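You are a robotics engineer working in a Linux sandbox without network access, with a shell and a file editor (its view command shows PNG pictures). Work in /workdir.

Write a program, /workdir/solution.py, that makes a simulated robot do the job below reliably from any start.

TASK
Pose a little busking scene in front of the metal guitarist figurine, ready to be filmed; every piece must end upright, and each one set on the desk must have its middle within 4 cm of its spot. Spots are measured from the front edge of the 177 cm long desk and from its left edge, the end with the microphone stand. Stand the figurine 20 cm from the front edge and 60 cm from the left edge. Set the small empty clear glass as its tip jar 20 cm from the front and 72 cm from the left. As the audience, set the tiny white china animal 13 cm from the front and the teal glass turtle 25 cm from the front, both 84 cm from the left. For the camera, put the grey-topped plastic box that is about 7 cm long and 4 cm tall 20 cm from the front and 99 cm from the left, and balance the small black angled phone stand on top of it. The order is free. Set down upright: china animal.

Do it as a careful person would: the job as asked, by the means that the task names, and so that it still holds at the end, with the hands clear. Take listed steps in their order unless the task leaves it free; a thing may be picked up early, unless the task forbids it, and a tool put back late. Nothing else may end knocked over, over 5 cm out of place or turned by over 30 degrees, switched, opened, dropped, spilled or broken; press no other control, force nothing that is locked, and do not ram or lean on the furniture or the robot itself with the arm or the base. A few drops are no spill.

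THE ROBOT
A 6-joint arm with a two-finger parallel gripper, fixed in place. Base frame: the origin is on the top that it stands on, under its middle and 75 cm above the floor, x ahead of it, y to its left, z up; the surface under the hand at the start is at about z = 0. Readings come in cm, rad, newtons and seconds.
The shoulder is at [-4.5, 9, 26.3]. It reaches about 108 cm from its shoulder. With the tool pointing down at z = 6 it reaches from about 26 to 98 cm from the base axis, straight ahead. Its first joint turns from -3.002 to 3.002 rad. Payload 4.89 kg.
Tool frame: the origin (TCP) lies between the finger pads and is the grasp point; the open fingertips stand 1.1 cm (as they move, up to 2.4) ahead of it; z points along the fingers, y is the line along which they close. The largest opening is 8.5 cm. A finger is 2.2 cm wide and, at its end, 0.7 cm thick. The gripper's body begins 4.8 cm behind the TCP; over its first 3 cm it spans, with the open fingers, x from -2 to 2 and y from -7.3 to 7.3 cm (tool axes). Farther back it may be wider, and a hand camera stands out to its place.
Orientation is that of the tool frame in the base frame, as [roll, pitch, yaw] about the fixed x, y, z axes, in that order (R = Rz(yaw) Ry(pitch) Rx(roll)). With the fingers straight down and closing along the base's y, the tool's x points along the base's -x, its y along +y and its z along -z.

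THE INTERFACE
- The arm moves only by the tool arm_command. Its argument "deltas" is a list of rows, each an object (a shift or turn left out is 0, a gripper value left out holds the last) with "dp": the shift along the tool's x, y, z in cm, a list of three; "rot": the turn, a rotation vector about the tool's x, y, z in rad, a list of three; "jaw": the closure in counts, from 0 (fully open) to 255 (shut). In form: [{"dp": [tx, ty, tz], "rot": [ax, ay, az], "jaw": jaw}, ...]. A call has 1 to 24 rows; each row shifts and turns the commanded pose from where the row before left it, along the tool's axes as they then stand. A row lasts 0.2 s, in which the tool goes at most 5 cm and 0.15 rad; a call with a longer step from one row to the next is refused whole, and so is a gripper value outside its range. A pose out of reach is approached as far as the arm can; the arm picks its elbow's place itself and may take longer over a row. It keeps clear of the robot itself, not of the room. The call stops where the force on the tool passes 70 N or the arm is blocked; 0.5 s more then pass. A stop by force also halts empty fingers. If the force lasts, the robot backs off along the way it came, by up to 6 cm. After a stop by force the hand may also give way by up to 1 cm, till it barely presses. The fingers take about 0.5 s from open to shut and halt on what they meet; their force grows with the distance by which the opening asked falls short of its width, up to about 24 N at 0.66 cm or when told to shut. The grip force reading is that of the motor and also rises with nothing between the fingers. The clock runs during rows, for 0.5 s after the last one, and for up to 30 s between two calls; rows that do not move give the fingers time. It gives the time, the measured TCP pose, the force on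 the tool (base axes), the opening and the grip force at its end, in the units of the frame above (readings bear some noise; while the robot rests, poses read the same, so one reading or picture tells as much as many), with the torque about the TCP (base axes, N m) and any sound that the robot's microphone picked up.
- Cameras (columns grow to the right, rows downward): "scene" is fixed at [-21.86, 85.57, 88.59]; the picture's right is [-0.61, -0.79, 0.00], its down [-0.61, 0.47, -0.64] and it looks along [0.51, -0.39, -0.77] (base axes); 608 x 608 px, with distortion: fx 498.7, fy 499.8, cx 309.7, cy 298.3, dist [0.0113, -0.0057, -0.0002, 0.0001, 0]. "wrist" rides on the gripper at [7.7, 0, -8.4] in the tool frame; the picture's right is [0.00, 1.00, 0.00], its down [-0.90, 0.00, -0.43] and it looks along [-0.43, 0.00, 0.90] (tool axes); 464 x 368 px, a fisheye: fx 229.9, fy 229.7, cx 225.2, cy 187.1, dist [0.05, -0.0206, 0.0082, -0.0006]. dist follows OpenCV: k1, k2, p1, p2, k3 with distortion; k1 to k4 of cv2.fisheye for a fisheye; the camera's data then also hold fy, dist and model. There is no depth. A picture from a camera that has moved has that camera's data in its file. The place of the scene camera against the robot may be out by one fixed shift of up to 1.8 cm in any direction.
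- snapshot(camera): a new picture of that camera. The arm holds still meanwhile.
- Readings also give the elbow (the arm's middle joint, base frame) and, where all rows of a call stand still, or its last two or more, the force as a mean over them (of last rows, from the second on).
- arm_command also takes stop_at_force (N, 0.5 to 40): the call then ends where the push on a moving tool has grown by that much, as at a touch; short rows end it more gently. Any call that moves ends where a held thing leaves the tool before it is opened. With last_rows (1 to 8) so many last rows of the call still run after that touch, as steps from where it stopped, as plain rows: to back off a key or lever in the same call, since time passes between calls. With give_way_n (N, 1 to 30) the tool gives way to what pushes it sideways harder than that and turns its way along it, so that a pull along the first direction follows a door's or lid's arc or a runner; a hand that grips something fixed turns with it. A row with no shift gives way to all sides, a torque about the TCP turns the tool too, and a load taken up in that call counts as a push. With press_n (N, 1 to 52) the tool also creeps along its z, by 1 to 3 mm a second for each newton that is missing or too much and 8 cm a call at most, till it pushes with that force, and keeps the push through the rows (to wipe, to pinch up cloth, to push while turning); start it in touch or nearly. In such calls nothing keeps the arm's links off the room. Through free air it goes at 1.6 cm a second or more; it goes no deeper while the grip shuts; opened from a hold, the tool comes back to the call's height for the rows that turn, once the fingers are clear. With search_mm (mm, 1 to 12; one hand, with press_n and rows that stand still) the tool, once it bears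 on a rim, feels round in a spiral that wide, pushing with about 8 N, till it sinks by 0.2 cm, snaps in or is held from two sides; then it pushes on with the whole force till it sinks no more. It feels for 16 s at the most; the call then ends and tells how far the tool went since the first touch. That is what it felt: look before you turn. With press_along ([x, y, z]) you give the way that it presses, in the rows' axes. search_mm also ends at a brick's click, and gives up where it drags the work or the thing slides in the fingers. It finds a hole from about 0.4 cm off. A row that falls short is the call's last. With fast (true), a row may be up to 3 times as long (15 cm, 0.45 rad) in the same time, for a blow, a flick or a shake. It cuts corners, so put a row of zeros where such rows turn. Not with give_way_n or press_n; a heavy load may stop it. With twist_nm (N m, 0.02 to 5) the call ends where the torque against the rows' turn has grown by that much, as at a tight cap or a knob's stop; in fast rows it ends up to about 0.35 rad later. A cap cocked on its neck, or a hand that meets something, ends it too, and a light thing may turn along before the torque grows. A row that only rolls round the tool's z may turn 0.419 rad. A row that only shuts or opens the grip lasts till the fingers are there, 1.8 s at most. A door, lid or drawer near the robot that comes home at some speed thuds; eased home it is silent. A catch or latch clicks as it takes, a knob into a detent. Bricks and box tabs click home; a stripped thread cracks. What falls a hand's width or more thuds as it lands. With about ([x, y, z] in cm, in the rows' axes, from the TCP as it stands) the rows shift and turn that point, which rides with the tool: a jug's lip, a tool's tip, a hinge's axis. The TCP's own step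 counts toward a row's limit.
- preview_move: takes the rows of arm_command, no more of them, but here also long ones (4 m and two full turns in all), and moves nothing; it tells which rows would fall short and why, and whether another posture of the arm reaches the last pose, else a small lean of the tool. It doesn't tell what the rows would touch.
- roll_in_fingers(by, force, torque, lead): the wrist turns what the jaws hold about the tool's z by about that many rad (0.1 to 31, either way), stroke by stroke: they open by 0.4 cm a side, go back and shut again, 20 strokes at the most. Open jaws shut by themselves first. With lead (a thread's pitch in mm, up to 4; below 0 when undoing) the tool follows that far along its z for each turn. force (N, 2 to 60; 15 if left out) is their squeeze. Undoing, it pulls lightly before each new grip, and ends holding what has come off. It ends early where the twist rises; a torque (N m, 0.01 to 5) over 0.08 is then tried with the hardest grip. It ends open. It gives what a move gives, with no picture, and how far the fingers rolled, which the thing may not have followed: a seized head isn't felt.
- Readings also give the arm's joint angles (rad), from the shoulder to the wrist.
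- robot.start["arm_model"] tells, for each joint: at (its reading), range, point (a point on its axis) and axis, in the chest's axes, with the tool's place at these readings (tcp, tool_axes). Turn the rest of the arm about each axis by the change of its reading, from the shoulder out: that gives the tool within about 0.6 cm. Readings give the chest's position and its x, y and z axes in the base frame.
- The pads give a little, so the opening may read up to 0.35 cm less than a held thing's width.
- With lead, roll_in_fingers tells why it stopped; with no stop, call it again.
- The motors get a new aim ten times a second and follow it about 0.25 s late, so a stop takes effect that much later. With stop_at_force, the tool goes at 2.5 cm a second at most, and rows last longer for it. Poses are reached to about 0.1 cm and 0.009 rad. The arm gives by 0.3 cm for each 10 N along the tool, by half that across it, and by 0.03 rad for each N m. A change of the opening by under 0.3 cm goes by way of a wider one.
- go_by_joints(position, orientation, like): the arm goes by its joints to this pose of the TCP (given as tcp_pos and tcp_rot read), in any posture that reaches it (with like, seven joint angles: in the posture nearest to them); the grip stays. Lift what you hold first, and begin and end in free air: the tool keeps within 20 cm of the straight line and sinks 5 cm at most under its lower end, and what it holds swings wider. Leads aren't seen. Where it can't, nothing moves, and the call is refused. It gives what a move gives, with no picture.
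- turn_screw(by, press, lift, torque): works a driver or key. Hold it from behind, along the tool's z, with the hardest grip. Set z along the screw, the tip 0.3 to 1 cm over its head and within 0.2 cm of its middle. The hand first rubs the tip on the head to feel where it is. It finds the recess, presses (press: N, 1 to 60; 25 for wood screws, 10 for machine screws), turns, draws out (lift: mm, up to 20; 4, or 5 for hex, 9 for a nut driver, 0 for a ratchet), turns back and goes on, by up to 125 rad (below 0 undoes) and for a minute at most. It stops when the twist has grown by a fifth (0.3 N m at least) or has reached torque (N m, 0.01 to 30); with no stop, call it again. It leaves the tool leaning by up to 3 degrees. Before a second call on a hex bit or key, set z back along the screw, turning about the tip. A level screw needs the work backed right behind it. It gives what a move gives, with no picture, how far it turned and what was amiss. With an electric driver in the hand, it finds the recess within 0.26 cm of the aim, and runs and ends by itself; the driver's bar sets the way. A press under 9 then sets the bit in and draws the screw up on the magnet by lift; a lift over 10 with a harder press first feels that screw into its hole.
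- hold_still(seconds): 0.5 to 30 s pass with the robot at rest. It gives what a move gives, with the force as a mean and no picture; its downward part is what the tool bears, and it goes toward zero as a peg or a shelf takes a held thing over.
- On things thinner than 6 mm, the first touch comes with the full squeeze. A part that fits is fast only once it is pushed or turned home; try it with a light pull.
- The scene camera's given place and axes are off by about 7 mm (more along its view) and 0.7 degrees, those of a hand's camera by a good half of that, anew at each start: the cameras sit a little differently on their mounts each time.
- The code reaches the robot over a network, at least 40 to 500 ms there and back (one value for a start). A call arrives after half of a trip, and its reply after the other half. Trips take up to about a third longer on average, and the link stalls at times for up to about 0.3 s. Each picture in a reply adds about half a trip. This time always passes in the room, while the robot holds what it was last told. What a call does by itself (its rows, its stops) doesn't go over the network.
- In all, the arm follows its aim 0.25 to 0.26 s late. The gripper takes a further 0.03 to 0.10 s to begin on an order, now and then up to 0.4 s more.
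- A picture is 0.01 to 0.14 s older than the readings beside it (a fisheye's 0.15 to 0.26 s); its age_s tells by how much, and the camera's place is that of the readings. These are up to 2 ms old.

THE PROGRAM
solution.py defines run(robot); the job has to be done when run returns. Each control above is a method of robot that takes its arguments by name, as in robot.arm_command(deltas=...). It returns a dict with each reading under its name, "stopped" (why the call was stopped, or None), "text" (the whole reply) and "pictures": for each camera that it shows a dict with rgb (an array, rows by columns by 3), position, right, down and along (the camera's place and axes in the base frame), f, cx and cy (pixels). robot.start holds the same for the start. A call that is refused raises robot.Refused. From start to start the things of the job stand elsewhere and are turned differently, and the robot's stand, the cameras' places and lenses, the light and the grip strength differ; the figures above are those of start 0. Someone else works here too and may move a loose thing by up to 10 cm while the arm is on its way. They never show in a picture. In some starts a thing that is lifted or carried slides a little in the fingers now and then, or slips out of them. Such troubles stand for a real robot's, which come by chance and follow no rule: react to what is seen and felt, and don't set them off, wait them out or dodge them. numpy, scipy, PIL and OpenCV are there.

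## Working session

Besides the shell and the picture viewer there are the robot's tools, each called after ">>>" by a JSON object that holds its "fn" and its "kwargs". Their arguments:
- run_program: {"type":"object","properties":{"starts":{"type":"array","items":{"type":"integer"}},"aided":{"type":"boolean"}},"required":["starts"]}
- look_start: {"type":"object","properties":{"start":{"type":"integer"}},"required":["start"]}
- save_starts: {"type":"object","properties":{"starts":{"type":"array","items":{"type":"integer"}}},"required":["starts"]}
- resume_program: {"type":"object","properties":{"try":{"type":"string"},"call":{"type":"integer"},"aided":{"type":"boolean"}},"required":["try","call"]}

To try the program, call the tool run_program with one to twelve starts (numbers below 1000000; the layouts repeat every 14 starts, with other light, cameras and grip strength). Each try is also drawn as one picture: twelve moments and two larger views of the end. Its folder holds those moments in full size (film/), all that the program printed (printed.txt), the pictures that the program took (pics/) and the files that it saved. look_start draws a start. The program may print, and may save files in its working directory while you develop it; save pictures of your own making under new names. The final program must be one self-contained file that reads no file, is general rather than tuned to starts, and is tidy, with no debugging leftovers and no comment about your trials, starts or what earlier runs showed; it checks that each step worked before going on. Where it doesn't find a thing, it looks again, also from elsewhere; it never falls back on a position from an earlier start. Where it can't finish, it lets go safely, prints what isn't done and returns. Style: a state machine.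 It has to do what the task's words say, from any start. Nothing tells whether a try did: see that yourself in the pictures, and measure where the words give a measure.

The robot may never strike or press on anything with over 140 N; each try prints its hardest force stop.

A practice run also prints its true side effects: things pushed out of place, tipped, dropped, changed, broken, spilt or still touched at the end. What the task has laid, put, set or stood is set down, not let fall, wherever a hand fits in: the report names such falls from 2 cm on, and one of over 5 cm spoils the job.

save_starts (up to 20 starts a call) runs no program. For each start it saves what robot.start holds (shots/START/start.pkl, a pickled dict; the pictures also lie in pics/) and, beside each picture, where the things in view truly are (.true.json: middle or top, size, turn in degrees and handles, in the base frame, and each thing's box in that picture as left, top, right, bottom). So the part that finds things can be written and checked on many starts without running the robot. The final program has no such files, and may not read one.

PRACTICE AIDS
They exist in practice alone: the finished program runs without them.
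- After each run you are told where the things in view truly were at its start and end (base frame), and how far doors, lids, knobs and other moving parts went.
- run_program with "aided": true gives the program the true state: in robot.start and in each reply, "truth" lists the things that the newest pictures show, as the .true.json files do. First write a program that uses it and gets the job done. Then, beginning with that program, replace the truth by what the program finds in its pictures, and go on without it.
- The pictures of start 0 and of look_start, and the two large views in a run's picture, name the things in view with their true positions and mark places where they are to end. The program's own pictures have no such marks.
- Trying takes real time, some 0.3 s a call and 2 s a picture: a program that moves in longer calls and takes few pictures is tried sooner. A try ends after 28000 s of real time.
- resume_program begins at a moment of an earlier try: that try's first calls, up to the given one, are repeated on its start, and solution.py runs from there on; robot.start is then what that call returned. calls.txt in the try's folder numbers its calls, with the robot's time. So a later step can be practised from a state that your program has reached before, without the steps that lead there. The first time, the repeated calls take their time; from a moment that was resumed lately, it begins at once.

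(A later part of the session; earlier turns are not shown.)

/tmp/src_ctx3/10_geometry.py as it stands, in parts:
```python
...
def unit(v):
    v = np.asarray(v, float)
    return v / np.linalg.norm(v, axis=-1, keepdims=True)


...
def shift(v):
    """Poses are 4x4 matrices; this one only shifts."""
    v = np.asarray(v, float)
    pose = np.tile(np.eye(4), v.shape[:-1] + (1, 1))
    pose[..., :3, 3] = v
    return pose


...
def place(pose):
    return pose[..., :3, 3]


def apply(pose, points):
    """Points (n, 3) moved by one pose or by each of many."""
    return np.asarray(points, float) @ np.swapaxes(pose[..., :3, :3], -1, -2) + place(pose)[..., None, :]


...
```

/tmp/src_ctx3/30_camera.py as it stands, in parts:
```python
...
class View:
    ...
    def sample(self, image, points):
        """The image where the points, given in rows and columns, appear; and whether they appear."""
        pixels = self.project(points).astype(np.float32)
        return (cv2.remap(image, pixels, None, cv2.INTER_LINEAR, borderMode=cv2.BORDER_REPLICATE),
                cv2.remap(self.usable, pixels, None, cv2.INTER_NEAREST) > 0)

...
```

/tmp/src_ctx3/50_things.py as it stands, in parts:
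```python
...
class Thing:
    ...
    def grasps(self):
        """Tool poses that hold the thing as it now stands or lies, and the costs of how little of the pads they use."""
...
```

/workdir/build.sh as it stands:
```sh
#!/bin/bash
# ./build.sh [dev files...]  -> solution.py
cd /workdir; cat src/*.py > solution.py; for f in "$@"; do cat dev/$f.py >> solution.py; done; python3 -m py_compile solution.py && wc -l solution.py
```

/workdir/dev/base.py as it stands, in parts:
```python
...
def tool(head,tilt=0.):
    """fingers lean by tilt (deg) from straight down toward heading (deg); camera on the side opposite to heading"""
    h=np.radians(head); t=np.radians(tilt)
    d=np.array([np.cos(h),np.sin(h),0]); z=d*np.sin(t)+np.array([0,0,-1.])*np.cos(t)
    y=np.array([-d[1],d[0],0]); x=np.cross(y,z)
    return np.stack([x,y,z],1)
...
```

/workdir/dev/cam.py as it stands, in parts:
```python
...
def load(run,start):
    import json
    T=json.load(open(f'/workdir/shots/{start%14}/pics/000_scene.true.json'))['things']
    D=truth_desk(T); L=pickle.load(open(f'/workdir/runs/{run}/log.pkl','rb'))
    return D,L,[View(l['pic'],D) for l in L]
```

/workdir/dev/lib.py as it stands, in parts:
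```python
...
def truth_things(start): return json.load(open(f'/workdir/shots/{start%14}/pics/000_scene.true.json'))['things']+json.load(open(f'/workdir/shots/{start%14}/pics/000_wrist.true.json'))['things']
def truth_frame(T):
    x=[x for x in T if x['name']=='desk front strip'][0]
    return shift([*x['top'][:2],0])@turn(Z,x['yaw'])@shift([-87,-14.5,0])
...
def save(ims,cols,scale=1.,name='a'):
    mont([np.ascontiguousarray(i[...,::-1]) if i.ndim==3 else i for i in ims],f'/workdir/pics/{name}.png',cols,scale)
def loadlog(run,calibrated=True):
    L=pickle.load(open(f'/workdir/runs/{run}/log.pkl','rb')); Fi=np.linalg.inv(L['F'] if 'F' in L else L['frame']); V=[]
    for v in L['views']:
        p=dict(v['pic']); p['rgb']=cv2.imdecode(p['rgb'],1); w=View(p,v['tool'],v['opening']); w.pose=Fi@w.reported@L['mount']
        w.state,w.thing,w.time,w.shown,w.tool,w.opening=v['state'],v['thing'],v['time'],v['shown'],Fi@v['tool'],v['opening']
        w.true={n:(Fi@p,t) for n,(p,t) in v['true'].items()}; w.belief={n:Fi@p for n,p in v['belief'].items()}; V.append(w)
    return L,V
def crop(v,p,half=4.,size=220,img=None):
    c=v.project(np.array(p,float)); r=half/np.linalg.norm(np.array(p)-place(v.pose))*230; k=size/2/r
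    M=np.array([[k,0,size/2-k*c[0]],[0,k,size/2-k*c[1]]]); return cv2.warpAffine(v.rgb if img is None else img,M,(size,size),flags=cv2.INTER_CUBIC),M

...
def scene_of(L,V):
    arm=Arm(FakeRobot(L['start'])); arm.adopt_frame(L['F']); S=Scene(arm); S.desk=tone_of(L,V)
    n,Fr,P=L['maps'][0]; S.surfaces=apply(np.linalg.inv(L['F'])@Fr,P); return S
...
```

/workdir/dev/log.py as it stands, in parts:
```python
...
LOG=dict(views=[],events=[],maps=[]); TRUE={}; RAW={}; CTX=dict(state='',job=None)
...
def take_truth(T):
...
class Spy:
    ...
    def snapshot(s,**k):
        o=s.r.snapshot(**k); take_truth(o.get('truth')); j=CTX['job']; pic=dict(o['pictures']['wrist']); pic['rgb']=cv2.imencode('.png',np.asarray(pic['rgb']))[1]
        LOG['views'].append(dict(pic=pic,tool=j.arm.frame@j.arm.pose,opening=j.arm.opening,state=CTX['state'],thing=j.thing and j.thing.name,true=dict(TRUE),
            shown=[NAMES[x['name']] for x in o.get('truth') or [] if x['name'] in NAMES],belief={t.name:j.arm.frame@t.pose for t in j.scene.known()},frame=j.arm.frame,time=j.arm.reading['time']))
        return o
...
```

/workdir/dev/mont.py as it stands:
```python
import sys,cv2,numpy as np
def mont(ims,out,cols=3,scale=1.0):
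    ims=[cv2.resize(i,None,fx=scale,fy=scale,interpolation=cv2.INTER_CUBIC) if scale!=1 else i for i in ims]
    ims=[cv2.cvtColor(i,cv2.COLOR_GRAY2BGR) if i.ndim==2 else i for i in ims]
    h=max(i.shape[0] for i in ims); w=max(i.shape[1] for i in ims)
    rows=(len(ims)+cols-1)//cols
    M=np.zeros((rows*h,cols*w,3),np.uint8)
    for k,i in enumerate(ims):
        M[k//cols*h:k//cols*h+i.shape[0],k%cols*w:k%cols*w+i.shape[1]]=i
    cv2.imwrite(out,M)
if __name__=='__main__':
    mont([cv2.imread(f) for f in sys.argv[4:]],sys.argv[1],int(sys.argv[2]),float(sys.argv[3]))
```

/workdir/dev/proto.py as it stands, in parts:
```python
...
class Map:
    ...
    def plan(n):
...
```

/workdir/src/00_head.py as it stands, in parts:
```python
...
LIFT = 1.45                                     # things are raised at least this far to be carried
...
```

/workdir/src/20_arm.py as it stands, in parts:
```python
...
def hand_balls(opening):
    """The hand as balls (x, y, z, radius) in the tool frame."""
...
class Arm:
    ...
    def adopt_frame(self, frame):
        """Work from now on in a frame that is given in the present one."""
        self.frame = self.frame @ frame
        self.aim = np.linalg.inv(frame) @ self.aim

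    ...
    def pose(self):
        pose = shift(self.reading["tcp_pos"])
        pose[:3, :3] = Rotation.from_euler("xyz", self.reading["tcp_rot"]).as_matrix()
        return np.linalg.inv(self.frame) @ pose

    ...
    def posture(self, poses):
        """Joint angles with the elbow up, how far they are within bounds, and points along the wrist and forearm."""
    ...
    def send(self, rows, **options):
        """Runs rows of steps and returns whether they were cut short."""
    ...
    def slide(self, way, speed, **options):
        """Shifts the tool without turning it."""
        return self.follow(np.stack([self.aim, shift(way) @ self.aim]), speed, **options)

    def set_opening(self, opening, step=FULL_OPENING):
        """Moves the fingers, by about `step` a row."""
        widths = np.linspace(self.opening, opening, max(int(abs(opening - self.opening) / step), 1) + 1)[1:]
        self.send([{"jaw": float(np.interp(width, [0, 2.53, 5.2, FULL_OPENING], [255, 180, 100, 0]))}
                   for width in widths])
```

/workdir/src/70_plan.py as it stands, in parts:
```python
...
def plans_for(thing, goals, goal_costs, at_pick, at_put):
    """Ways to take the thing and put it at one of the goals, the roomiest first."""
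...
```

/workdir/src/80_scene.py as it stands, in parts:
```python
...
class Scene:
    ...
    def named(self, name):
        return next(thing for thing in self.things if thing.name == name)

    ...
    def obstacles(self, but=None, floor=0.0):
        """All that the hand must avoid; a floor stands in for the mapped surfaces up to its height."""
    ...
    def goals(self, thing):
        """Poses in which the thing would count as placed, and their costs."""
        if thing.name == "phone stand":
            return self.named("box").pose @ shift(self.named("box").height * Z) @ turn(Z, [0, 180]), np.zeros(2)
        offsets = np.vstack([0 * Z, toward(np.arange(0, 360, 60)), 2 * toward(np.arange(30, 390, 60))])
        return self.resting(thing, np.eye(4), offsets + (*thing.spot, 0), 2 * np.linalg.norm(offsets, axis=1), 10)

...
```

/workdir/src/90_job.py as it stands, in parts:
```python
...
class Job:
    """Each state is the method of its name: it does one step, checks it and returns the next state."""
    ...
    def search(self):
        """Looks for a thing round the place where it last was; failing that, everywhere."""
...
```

```bash
cd /workdir/dev; cat > x1.py <<'EOF'
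from lib import *
ims=[]
def row(L,V,p,views,n=8):
    S=scene_of(L,V); t=S.named('china animal'); c=np.array(p)+1.2*Z
    near=sorted(views,key=lambda v:np.linalg.norm(place(v.pose)-c)); sh=[v for v in near if v.sample(v.usable,c[None,None])[1].all()][:n]
    r=[crop(v,c,4,150)[0] for v in sh]; ims.extend(r+[np.zeros((150,150,3),np.uint8)]*(n-len(r)))
L,V=loadlog('025_start34'); sv=[v for v in V if v.state in('survey','find_left','find_front')]
for p in ((50.1,75.7,25.5),(79.8,47.7,0),(44.1,65,0)): row(L,V,p,sv)
L,V=loadlog('021_start6'); row(L,V,(48.4,77.3,25.5),[v for v in V if v.state=='study' and 516<v.time<556])
L,V=loadlog('029_start90'); sv=[v for v in V if v.state=='study' and 768<v.time<808]
for p in ((45.1,70.7,22.3),(48,71.6,23.7)): row(L,V,p,sv)
save(ims,8)
EOF
python3 x1.py
```

```text
(no output)
```

View /workdir/pics/a.png

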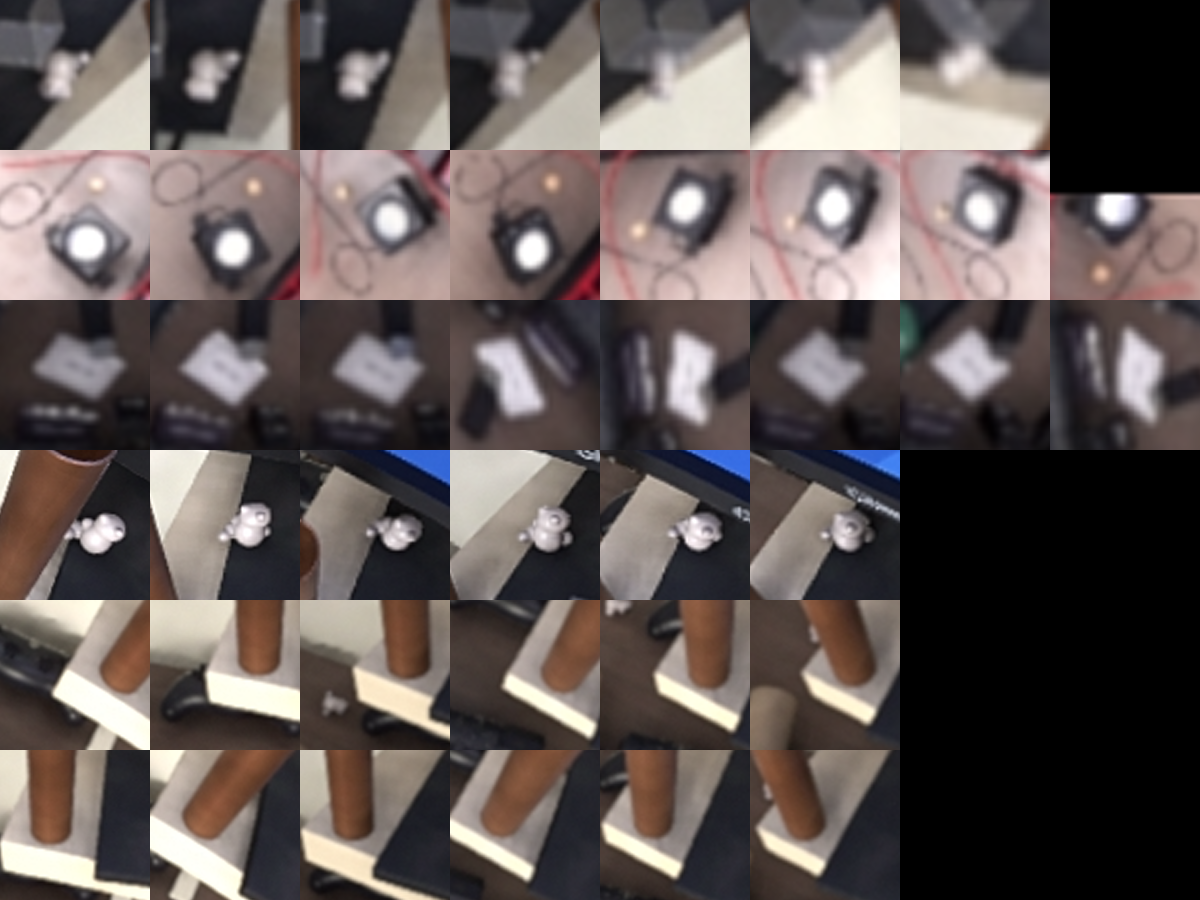

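```bash
cd /workdir; sed -n '197,207p' runs/029_start32/calls.txt; grep -n "43[0-2]\.[0-9] s\|42[6-9]\.[0-9] s" runs/029_start90/calls.txt; cat > dev/e5.py <<'EOF'

RUN,MODE='029_start32','same'
def raw(name='small china animal'):
    x=RAW[name]; return place(np.linalg.inv(LOG['F'])@shift(x['centre'])).round(2),x.get('yaw'),x.get('tilt')
def run(robot):
    L=pickle.load(open(f'/workdir/runs/{RUN}/log.pkl','rb'))
    spy=Spy(robot); spy.start=dict(robot.start,arm_model=L['start']['arm_model']); spy.start['chest position']=L['start']['chest position']
    LOG['F']=L['F']; job=CTX['job']=Job(spy); arm=job.arm; arm.adopt_frame(L['F']); del L
    take_truth(robot.snapshot(camera='wrist')['truth']); print('start',*raw(),place(arm.aim).round(2))
    def show(s): print(s,'open',arm.opening,'N',arm.reading['gripper_force'],*raw())
    def jaw(w,step=.35): arm.set_opening(w,step); show('ask %.2f'%w)
    def still(n): arm.send([{}]*n); show('still')
    z=arm.aim[:3,2]
    if MODE=='same':
        jaw(1.25); jaw(.9); arm.set_opening(arm.opening+.45); arm.slide(.15*z,.2,stop_at_force=4); jaw(1.07)
    still(10)
    for k in range(3): arm.slide(.5*unit([.3,-.3,1]),.3); show('up')
    still(24); still(24)
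EOF
./build.sh log e5
```

```text
197 480.7 s arm_command
198 480.9 s snapshot
199 484.7 s arm_command
200 484.9 s snapshot
201 487.7 s arm_command
202 489.2 s arm_command
203 490.4 s arm_command
204 491.9 s arm_command
205 493.2 s arm_command
206 494.6 s arm_command
207 497.6 s arm_command
196:196 427.8 s arm_command
197:197 427.9 s snapshot
198:198 430.7 s arm_command
199:199 432.1 s arm_command
696:696 1431.1 s arm_command
1662 solution.py
```

>>> {"fn": "resume_program", "kwargs": {"try": "029_start32", "call": 201, "aided": true}}

```text
start 32: the program ran to its end; ended at 508 s after 12 calls; force stops 0; side effects: lip balm was pushed out of place; eraser was pushed out of place; white mouse is still touched; teal turtle was dropped, not set down; teal glass turtle was let fall 20 cm into its place; picture: runs/030_start32/film.png
truly, at the start (base frame, cm): guitarist figurine middle [10.2, 66.0, 8.9], turned 126.0 degrees; desk front strip top [0.5, 50.0, 0.0], turned -90.0 degrees; small glass middle [13.4, 46.5, 1.8], turned -71.0 degrees; small china animal middle [59.0, 77.0, 26.7], turned -90.0 degrees; project box middle [18.1, 37.7, 2.1], turned 128.0 degrees; phone stand middle [22.0, 49.0, 3.3], turned -90.0 degrees; teal glass turtle middle [61.4, 53.8, 26.8], turned -78.0 degrees; baseball middle [60.3, 40.4, 27.9], turned -30.0 degrees; rubber ring middle [64.5, 13.0, 24.5], turned -90.0 degrees; orange lip balm middle [58.8, 45.9, 26.6], turned 22.0 degrees; finned heat sink middle [58.6, 46.0, 25.0], turned -90.0 degrees; dark wooden turtle middle [66.7, 44.8, 27.2], turned 96.0 degrees
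truly, at the end (base frame, cm): guitarist figurine middle [5.4, 76.6, 8.9], turned 135.0 degrees; desk front strip top [0.5, 50.0, 0.0], turned -90.0 degrees; small glass middle [6.0, 64.2, 1.8], turned -61.0 degrees; small china animal middle [58.3, 76.8, 28.1], turned -94.0 degrees; project box middle [6.0, 37.1, 2.1], turned 150.0 degrees; phone stand middle [6.1, 37.0, 7.4], turned -32.0 degrees; teal glass turtle middle [47.5, 44.4, 4.3], turned 111.0 degrees; acrylic riser middle [58.2, 81.7, 26.9], turned -84.0 degrees; plastic case lid middle [64.2, 73.2, 26.7], turned -82.0 degrees; small plastic case middle [64.2, 73.2, 26.0], turned -82.0 degrees; brass turtle middle [59.9, 65.6, 25.7], turned -86.0 degrees; copper pipe middle [57.5, 90.2, 30.7], turned -90.0 degrees; volume knob middle [54.4, 73.0, 5.2], turned to 0.0 degrees (shut 0.0, open 270.0); head thumb screw middle [42.2, 97.8, 28.0], turned to 0.0 degrees (shut 0.0, open 180.0); audio interface middle [55.3, 71.1, 2.3], turned -81.0 degrees; charger cable plug middle [58.4, 54.3, 11.3], turned -93.0 degrees
truly, parts that move: mute button slides from 0 (shut) to 3 (open) mm: -0 at the start, -0 to -0 on the way, -0 at the end; microphone turns from -25 (shut) to 25 (open) degrees: 0 at the start, 0 to 0 on the way, 0 at the end; head thumb screw turns from 0 (shut) to 180 (open) degrees: 0 at the start, 0 to 0 on the way, 0 at the end; left control key slides from 0 (shut) to 4 (open) mm: -0 at the start, -0 to -0 on the way, -0 at the end; system key slides from 0 (shut) to 4 (open) mm: -0 at the start, -0 to -0 on the way, -0 at the end; left shift key slides from 0 (shut) to 4 (open) mm: -0 at the start, -0 to -0 on the way, -0 at the end; left alt key slides from 0 (shut) to 4 (open) mm: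 -0 at the start, -0 to -0 on the way, -0 at the end; caps lock key slides from 0 (shut) to 4 (open) mm: -0 at the start, -0 to -0 on the way, -0 at the end
start [60.  73.  26.7] -90.0 3 [60.53 72.26 28.2 ]
ask 1.25 open 1.69 N 17.6 [59.9 72.8 26.7] -93.0 6
ask 0.90 open 1.69 N 42.8 [59.9 72.8 26.7] -93.0 7
ask 1.07 open 1.72 N 28.7 [59.9 72.7 26.7] -94.0 3
still open 1.72 N 29.5 [59.9 72.7 26.7] -94.0 3
up open 1.72 N 29.1 [60.  72.7 27.1] -94.0 3
up open 1.72 N 29.2 [60.1 72.5 27.6] -94.0 3
up open 1.72 N 28.8 [60.2 72.3 28.1] -94.0 3
still open 1.68 N 28.6 [60.2 72.3 28.1] -94.0 3
still open 1.68 N 29.1 [60.2 72.3 28.1] -94.0 3
```

View /workdir/runs/030_start32/film.png

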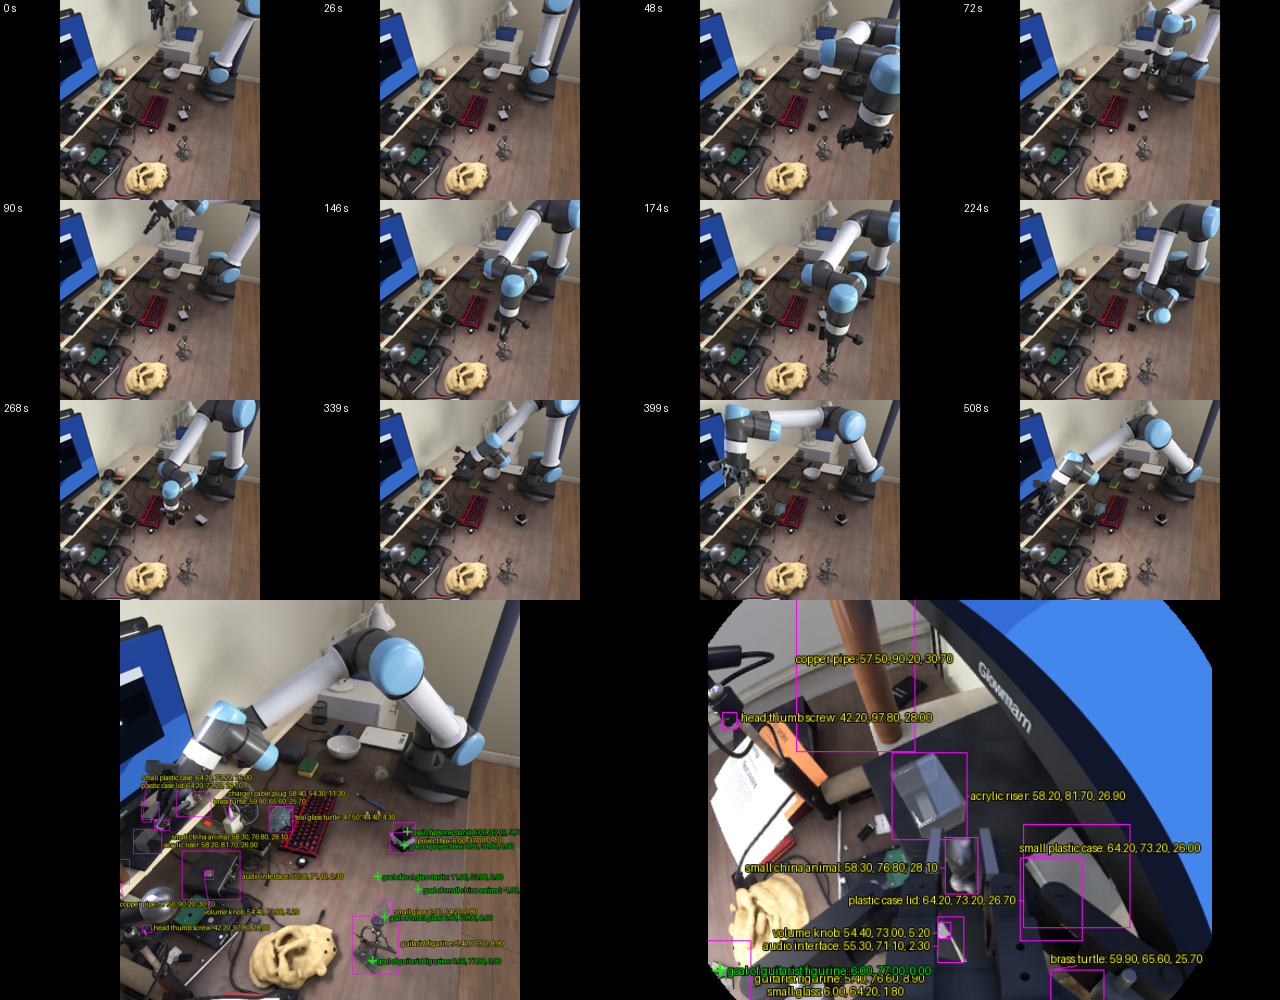

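```bash
cd /workdir; ls runs/030_start32 runs/030_start32/film; sed 's/array//g; s/guitarist //; s/china //; s/phone //; s/  */ /g; s/\[ /[/g; s/ \]/]/g' runs/029_start32/events.txt | awk '$1>270 && $1<400' | grep -v "jack plug" | cut -c1-170
```

```text
runs/030_start32:
calls.txt
events.txt
film
film.png
pics
printed.txt
solution.py

runs/030_start32/film:
00_0s.png
01_26s.png
02_48s.png
03_72s.png
04_90s.png
05_146s.png
06_174s.png
07_224s.png
08_268s.png
09_339s.png
10_399s.png
11_508s.png
 274.9 71 carry check True *0.77/0.04
 274.9 71 carry -> SET_DOWN stand open 4.03 F [0.1, 0.6, 0.0] at [-0.06 0.08 3.15] tilt 0
 274.9 71 set_down stopped stopped in row 19: the force on the tool changed by as much as was ask [98.7 19.42 9.01] [-1.2, 0.4, 0.4] 4.03
 280.0 71 set_down -> RELEASE stand open 4.03 F [-1.2, 0.4, 0.4] at [-0.01 0.07 0.07] tilt 0
 280.0 71 release jaw 69.7 6.21 0.0 [0.4, -0.3, -0.2]
 285.3 71 release check True 0.71/0.04
 285.3 71 release -> CHOOSE stand err [-0.08 -0.14 -0.] yaw 2.0 tilt 0
 285.3 71 study jaw 0.0 8.52 0.2 [-0.1, -0.4, -0.1]
 318.4 80 study find turtle 7 0.74 (81.3,75.2,24.1)
 318.4 89 study -> CHOOSE turtle err [-0.14 -0. -0.09] yaw 0.1 tilt 0
 318.4 95 reach jaw 0.0 8.52 0.1 [0.6, 0.2, 0.1]
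 358.2 95 reach check True turtl 0.71/0.00
 358.2 95 reach plan pick [81.85 75.35 26.19] z [-0.63 -0.13 -0.77] x [-0.75 -0.16 0.64] inobj [0.58 0. 2.07] put [83.99 24.99 2.07] z [-0.49 -0.41 -0.77]
 358.2 95 reach -> APPROACH turtle err [-0.14 -0. -0.09] yaw 0.1 tilt 0
 360.8 95 approach check True turtl 0.72/0.08, 0.74/0.12
 360.8 95 approach -> GRASP turtle err [-0.06 -0. -0.09] yaw 0.1 tilt 0
 366.6 95 grasp jaw 117.98 7.18 42.1 [0.4, 0.6, 0.4]
 369.9 95 grasp -> LIFT turtle open 7.18 F [0.4, 0.6, 0.4] at [-0.13 0.06 0.16] tilt 0
 375.4 96 lift -> CARRY turtle open 7.18 F [-0.2, -0.2, -2.6] at [2.53 -2.42 5.72] tilt 0
 383.9 96 carry check True glass 0.79/0.12, *turtl 0.79/0.17
 383.9 96 carry -> SET_DOWN turtle open 7.18 F [0.2, -0.2, -2.9] at [0.01 0.05 1.56] tilt 0
 383.9 97 set_down stopped stopped in row 10: the force on the tool changed by as much as was ask [84.13 24.98 2.17] [1.0, -0.2, -2.9] 7.18
 387.2 97 set_down -> RELEASE turtle open 7.18 F [1.0, -0.2, -2.9] at [0.14 -0.01 0.1] tilt 0
 387.2 97 release jaw 0.0 8.52 0.0 [-0.5, -0.2, -1.0]
 391.9 97 release check True glass 0.78/0.08, turtl 0.82/0.22
 391.9 97 release -> CHOOSE turtle err [-0.12 -0.02 0.] yaw 0.0 tilt 0
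```

```bash
cd /workdir; cat > dev/x2.py <<'EOF'
import re,glob,sys
for f in sorted(sum([glob.glob(f'/workdir/runs/{p}_*/events.txt') for p in sys.argv[1:]],[])):
    cur=None; out=[]
    for l in open(f):
        l=re.sub(r'\s+',' ',l).replace('[ ','[')
        m=re.search(r'plan pick \[(.*?)\] z \[(.*?)\].*inobj \[(.*?)\]',l)
        if m: plan=m.groups()
        m=re.search(r'GRASP china animal err \[(.*?)\] yaw (\S+) tilt (\d+)',l)
        if m: cur=['u%.0f'%float(plan[0].split()[0]),'z[%s]'%' '.join(plan[1].split()),'in[%s]'%' '.join(plan[2].split()),'e[%s]t%s |'%(' '.join(m[1].split()),m[3])]; out.append(cur)
        if cur is None: continue
        m=re.search(r'(grasp|lift|carry) jaw (\S+) (\S+) (\S+)',l)
        if m and float(m[4])>1: cur.append('%s/%.0f'%(m[3],float(m[4])))
        m=re.search(r'-> (LIFT|CARRY|SET_DOWN|RELEASE) china animal open (\S+).*tilt (\d+)',l)
        if m and m[1]!='RELEASE': cur.append('%s%s t%s'%(m[1][0],m[2] if m[1]!='LIFT' else '',m[3]))
        m=re.search(r'release -> .*tilt (\d+)',l)
        if m: cur.append('R t'+m[1]); cur=None
        if 'TROUBLE' in l and cur: cur.append('XX'); cur=None
    for c in out: print(f[14:25].replace('start','').strip('/e'),' '.join(c))
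EOF
python3 dev/x2.py 025 028 029
```

```text
025_21 u60 z[-0.7 0.31 -0.64] in[0.97 -0.71 2.64] e[0.17 0.03 0.13]t3 | 1.51/8 1.54/12 L t5 C1.54 t5 S1.54 t5 R t3
025_22 u61 z[-0.7 0.31 -0.64] in[0.87 -0.66 2.54] e[0.13 0.06 0.09]t3 | 1.55/15 1.52/18 L t5 C1.52 t5 S1.52 t5 R t3
025_23 u60 z[-0.69 0.32 -0.64] in[0.97 -0.71 2.64] e[0.05 0.02 0.09]t3 | 1.51/9 1.52/17 L t7 C1.52 t7 S1.52 t7 R t3
025_24 u51 z[-0.15 0.75 -0.64] in[-1.78 -0.79 3.15] e[0.03 -0.02 0.16]t3 | 1.61/21 1.6/15 L t0 C1.6 t1 S1.55 t2 R t3
025_25 u60 z[-0.7 0.31 -0.64] in[0.97 -0.71 2.64] e[0.05 0.04 0.05]t3 | 1.44/7 1.47/11 L t5 C1.47 t5 S1.47 t7 R t3
025_26 u60 z[-0.75 0.32 -0.57] in[1.01 -0.73 2.49] e[0.09 -0.05 0.05]t3 | 1.5/11 1.52/19 L t7 C1.52 t7 S1.52 t7 R t3
025_27 u60 z[-0.56 0.32 -0.77] in[0.79 -0.81 2.93] e[0.15 0.02 0.05]t3 | 1.48/10 1.47/16 L t5 C1.47 t5 S1.47 t5 R t3
025_28 u60 z[-0.7 0.32 -0.64] in[0.97 -0.71 2.64] e[0.11 -0.06 0.09]t3 | 1.48/10 1.46/13 L t6 C1.46 t6 S1.45 t6 R t3
025_30 u50 z[-0.23 0.6 -0.77] in[-1.94 -0.52 2.96] e[0.06 -0.13 0.2]t3 | 1.59/38 1.6/19 L t3 C1.6 t3 S1.6 t4 R t3
025_34 u51 z[-0.34 0.68 -0.64] in[-0.46 0.89 3.48] e[0.04 -0.24 0.12]t3 | 2.01/12 1.75/3 XX
025_34 u51 z[-0.35 0.68 -0.64] in[-0.46 0.89 3.48] e[0.01 -0.14 0.11]t3 | 1.85/9 1.84/7 L t4 C1.68 t11 S1.68 t11 R t3
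028_20 u51 z[-0.36 0.74 -0.57] in[-0.47 0.89 3.56] e[0.01 -0.23 0.13]t3 | 1.76/9 1.86/11 L t3 C1.84 t3 S1.84 t4 R t3
028_22 u61 z[-0.62 0.35 -0.71] in[0.85 -0.84 2.79] e[0.09 0.05 0.09]t3 | 1.49/11 1.57/22 L t6 C1.57 t6 S1.52 t6 R t3
028_25 u60 z[-0.7 0.32 -0.64] in[0.97 -0.71 2.64] e[0.07 0.02 0.05]t3 | 1.59/11 1.64/13 L t4 C1.64 t4 S1.53 t7 R t3
028_30 u49 z[-0.23 0.6 -0.77] in[-1.62 -0.41 3.24] e[0.05 -0.13 0.2]t3 | 1.55/31 1.58/19 L t5 C1.58 t3 S1.58 t3 R t3
028_34 u51 z[-0.34 0.69 -0.64] in[-0.46 0.89 3.48] e[0.07 -0.21 0.09]t3 | 1.85/9 1.78/8 L t10 1.58/10 C1.58 t19 S1.56 t19
028_34 u87 z[-0.65 0.57 -0.5] in[-1.36 -1.81 2.84] e[-0.85 0.93 2.12]t105 | 1.57/7 1.65/12 L t107 C1.6 t107 S1.6 t2 R t3
029_31 u60 z[-0.7 0.31 -0.64] in[0.97 -0.71 2.64] e[0.16 -0.04 0.12]t3 | 1.45/4 1.51/10 L t6 C1.51 t6 S1.5 t5 R t3
029_32 u60 z[-0.7 0.31 -0.64] in[0.97 -0.71 2.64] e[0.12 0.03 0.16]t3 | 1.42/7 1.42/24 1.46/20 L t6 XX
029_32 u61 z[-0.03 0.34 -0.94] in[-0.47 -1.89 0.25] e[-1.02 -1.09 2.07]t105 | 1.88/3 1.88/18 1.9/11 L t116 C1.9 t116 S1.9 t116 R t105
029_32 u51 z[0.06 -0.86 -0.5] in[-1. -1.92 2.91] e[0.18 -1.26 2.08]t105 | 1.47/7 1.47/21 1.51/17 L t105 C1.51 t105 S1.51 t11
029_33 u61 z[-0.7 0.31 -0.64] in[0.97 -0.71 2.64] e[0.13 0.03 0.12]t3 | 1.47/6 1.52/14 L t5 C1.52 t5 S1.47 t9 R t3
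029_35 u60 z[-0.7 0.32 -0.64] in[0.97 -0.71 2.64] e[0.1 0.08 0.05]t3 | 1.46/9 1.56/14 L t5 C1.56 t5 S1.56 t5 R t3
029_48 u51 z[-0.35 0.68 -0.64] in[-0.46 0.89 3.48] e[0. -0.19 0.16]t3 | 1.91/19 1.95/19 L t9 C1.84 t14 S1.84 t14 R t3
029_62 u51 z[-0.34 0.69 -0.64] in[-0.46 0.89 3.48] e[-0.02 -0.1 0.05]t3 | 1.82/8 1.84/11 L t3 C1.67 t6 1.63/16 S1.63 t7 R t3
029_76 u51 z[-0.36 0.68 -0.64] in[-0.46 0.89 3.48] e[-0.01 -0.18 0.13]t3 | 1.89/12 1.88/11 L t7 C1.74 t9 S1.74 t9 R t3
029_90 u51 z[-0.35 0.68 -0.64] in[-0.46 0.89 3.48] e[-0.02 -0.18 0.12]t3 | 1.63/31 XX
029_90 u50 z[-0.38 0.66 -0.64] in[-1.18 1.38 2.81] e[-0.06 -0.09 0.07]t3 | 1.86/19 1.69/6 1.61/21 L t4 C1.61 t3 XX
029_90 u52 z[0.13 0.81 -0.57] in[-1.6 1.66 2.72] e[-0.82 1. 1.27]t90 | XX
029_90 u52 z[-0.09 0.7 -0.71] in[-0.98 1.61 3.22] e[-0.61 1.16 1.01]t90 | 1.58/19 1.67/20 L t90 C1.67 t90 XX
029_90 u45 z[-0.31 0.81 -0.5] in[-0.16 -1.25 3.02] e[17.42 -13.16 22.46]t90 | XX
029_90 u48 z[-0.26 0.82 -0.5] in[0.24 0.31 3.13] e[20.04 -12.1 23.48]t90 | XX
029_90 u48 z[-0.56 0.31 -0.77] in[-1.08 0.52 3.64] e[19.54 -13.1 24.22]t90 | XX
029_90 u49 z[-0.61 0.36 -0.71] in[-1. 0.71 3.56] e[19.66 -13.16 24.3]t90 | XX
029_90 u48 z[-0.42 0.64 -0.64] in[-0.87 0.74 3.65] e[19.48 -13.04 24.08]t90 | XX
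```

```bash
cd /workdir/dev; cat > x3.py <<'EOF'
from lib import *
T=truth_things(6); F=truth_frame(T); Fi=np.linalg.inv(F)
for x in T:
    if any(k in x['name'] for k in ('micro','thumb','pop','pole')): print(x['name'],apply(Fi,[x.get('centre',x.get('top'))])[0],x.get('size'),x.get('yaw'),x.get('tilt'))
L,V=loadlog('029_start90'); S=scene_of(L,V)
for k in (0,len(L['maps'])-6):
    n,Fr,P=L['maps'][k]; P=apply(np.linalg.inv(L['F'])@Fr,P); m=(abs(P[:,0]-38)<12)&(abs(P[:,1]-52)<12)&(P[:,2]>25); print(n,m.sum(),P[m].min(0) if m.any() else '',P[m].max(0) if m.any() else '')
for v in V:
    if 1040<v.time<1085: 
        B=hand_balls(8.5); c=apply(v.tool,B[:,:3]); d=np.linalg.norm(c-[38.3,52,37.4],axis=1)-B[:,3]; l=S.arm.posture(v.tool)[2]
        print(v.time,v.state,place(v.tool),v.tool[:3,2],'%.1f'%d.min(),B[d.argmin()],np.linalg.norm(l-[38.3,52,37.4],axis=1).min().round(1))
ims=[crop(v,(38.3,52,37.4),14,300)[0] for v in V if v.sample(v.usable,np.array([[[38.3,52,37.4]]]))[1].all() and v.time<100][:8]
im=np.full((300,300,3),255,np.uint8); im2=im.copy()
n,Fr,P=L['maps'][0]; P=apply(np.linalg.inv(L['F'])@Fr,P); m=(abs(P[:,0]-38)<15)&(abs(P[:,1]-52)<15)&(P[:,2]>20)
for q in P[m]: cv2.circle(im,(int((q[0]-23)*10),int(300-(q[1]-37)*10)),2,(0,0,0),-1); cv2.circle(im2,(int((q[0]-23)*10),int(300-(q[2]-20)*10)),2,(0,0,0),-1)
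save(ims+[im,im2],4)
EOF
python3 x3.py
```

```text
survey 118 [36.27 54.17 27.92] [38.66 60.24 37.09]
study 491 [35.32 52.64 25.09] [39.48 61.41 37.09]
1051.8 search [62.51 61.26 39.32] [-0.56  0.32 -0.77] 21.3 [ 1.1  -4.95  1.1   0.  ] 42.9
1054.2 search [57.18 60.33 39.74] [-0.43  0.25 -0.87] 16.0 [ 1.1  -4.95  1.1   0.  ] 37.5
1057.1 search [52.27 60.4  40.27] [-0.33  0.09 -0.94] 12.2 [ 1.1  -4.95  1.1   0.  ] 34.3
1075.4 search [46.69 53.02 32.59] [-0.15  0.49 -0.86] 2.8 [ 0.5  -6.35 -3.8   0.95] 22.8
1078.4 search [52.62 56.89 32.35] [-0.2   0.74 -0.64] 8.2 [ 0.5  -6.35 -3.8   0.95] 25.4
1081.2 search [59.3  56.72 32.4 ] [-0.38  0.67 -0.64] 16.0 [ 0.5  -6.35 -3.8   0.95] 34.0
```

View /workdir/pics/a.png

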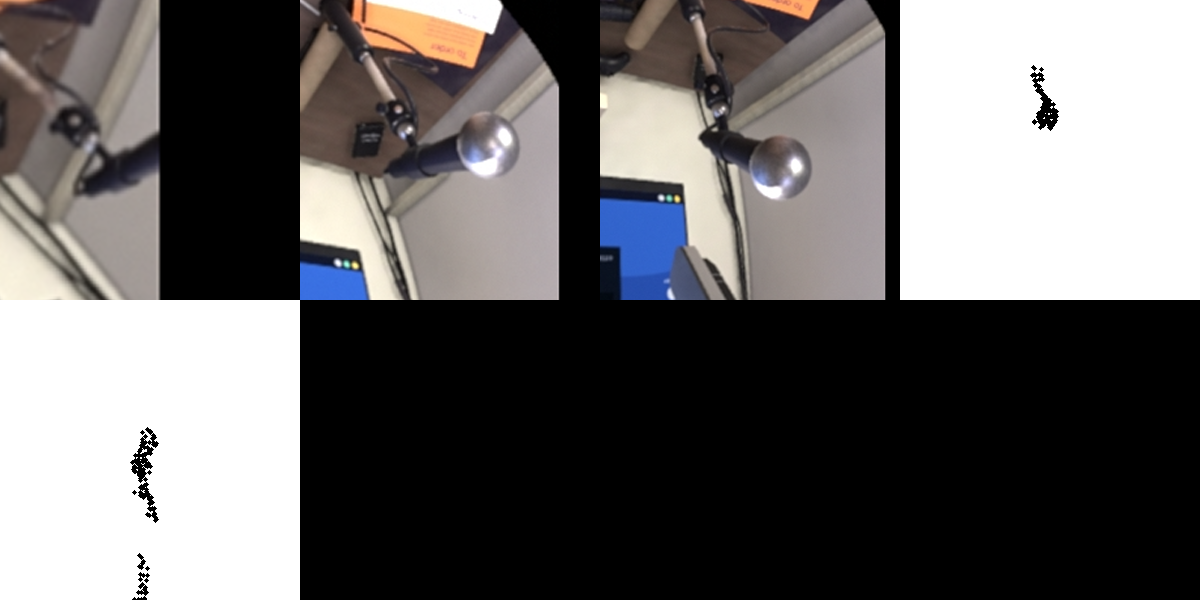

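```bash
cd /workdir/dev; cat > x4.py <<'EOF'
from lib import *
L,V=loadlog('029_start32'); S=scene_of(L,V)
n,Fr,P=L['maps'][-1]; S.surfaces=apply(np.linalg.inv(L['F'])@Fr,P)
v=[v for v in V if v.state=='reach' and 1050<v.time<1060][0]
for o in S.things: o.pose=v.belief[o.name]
t=S.named('china animal'); print(t.pose.round(2)); t0=time.time()
picks,w,c=t.grasps(); print(len(c),time.time()-t0)
for p in plans_for(t,*S.goals(t),S.obstacles(t,t.support),S.obstacles(t)):
    a,s,_=S.arm.posture(np.array([p.pick,p.put])); print(place(p.pick),p.pick[:3,2],p.pick[:3,0],a[0],'|',place(p.put),p.put[:3,2],p.put[:3,0],a[1],s)
print(time.time()-t0, S.arm.limits)
EOF
python3 x4.py
```

```text
[[ 0.92 -0.35 -0.17 52.6 ]
 [ 0.07 -0.29  0.95  7.81]
 [-0.38 -0.89 -0.25  0.98]
 [ 0.    0.    0.    1.  ]]
42064 1.6894371509552002
[52.01 10.32  2.7 ] [ 0.1  -0.56 -0.82] [-0.14  0.81 -0.57] [ 1.37  1.25  0.7   1.7   1.01 -2.02] | [84.91 10.89  2.07] [-0.42  0.83 -0.35] [-0.16  0.32  0.94] [ 1.92  1.07  2.01  3.39  2.76 -1.9 ] [0.4  0.07]
[52.01 10.32  2.7 ] [ 0.1  -0.56 -0.82] [-0.14  0.81 -0.57] [ 1.37  1.25  0.7   1.7   1.01 -2.02] | [84.91 10.89  2.07] [-0.42  0.83 -0.35] [-0.16  0.32  0.94] [ 1.92  1.07  2.01  3.39  2.76 -1.9 ] [0.4  0.07]
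[52.01 10.32  2.7 ] [ 0.1  -0.56 -0.82] [-0.14  0.81 -0.57] [ 1.37  1.25  0.7   1.7   1.01 -2.02] | [84.91 10.89  2.07] [-0.42  0.83 -0.35] [-0.16  0.32  0.94] [ 1.92  1.07  2.01  3.39  2.76 -1.9 ] [0.4  0.07]
[51.85 11.07  2.35] [ 0.06 -0.86 -0.5 ] [ 0.03 -0.5   0.87] [1.28 1.37 0.59 1.42 0.63 0.92] | [84.83 11.01  2.91] [-0.4   0.58 -0.71] [ 0.27 -0.66 -0.7 ] [1.79 0.82 2.17 3.34 2.28 1.2 ] [0.29 0.46]
[51.85 11.07  2.35] [ 0.06 -0.86 -0.5 ] [ 0.03 -0.5   0.87] [1.28 1.37 0.59 1.42 0.63 0.92] | [84.47 10.89  2.91] [-0.29  0.64 -0.71] [ 0.15 -0.7  -0.7 ] [1.8  0.79 2.09 3.07 2.33 1.46] [0.29 0.42]
[52.01 10.32  2.7 ] [ 0.1  -0.56 -0.82] [-0.14  0.81 -0.57] [ 1.37  1.25  0.7   1.7   1.01 -2.02] | [84.53 10.76  2.07] [-0.27  0.9  -0.35] [-0.1   0.34  0.94] [ 1.92  0.97  1.95  2.77  2.78 -1.41] [0.4  0.06]
[52.01 10.32  2.7 ] [ 0.1  -0.56 -0.82] [-0.14  0.81 -0.57] [ 1.37  1.25  0.7   1.7   1.01 -2.02] | [84.53 10.76  2.07] [-0.27  0.9  -0.35] [-0.1   0.34  0.94] [ 1.92  0.97  1.95  2.77  2.78 -1.41] [0.4  0.06]
[52.01 10.32  2.7 ] [ 0.1  -0.56 -0.82] [-0.14  0.81 -0.57] [ 1.37  1.25  0.7   1.7   1.01 -2.02] | [84.53 10.76  2.07] [-0.27  0.9  -0.35] [-0.1   0.34  0.94] [ 1.92  0.97  1.95  2.77  2.78 -1.41] [0.4  0.06]
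23.494102478027344 [[-2.97  2.97]
 [-1.66  1.95]
 [ 0.03  2.86]
 [-1.15  4.76]
 [-2.97  2.97]
 [-3.05  3.05]]
```

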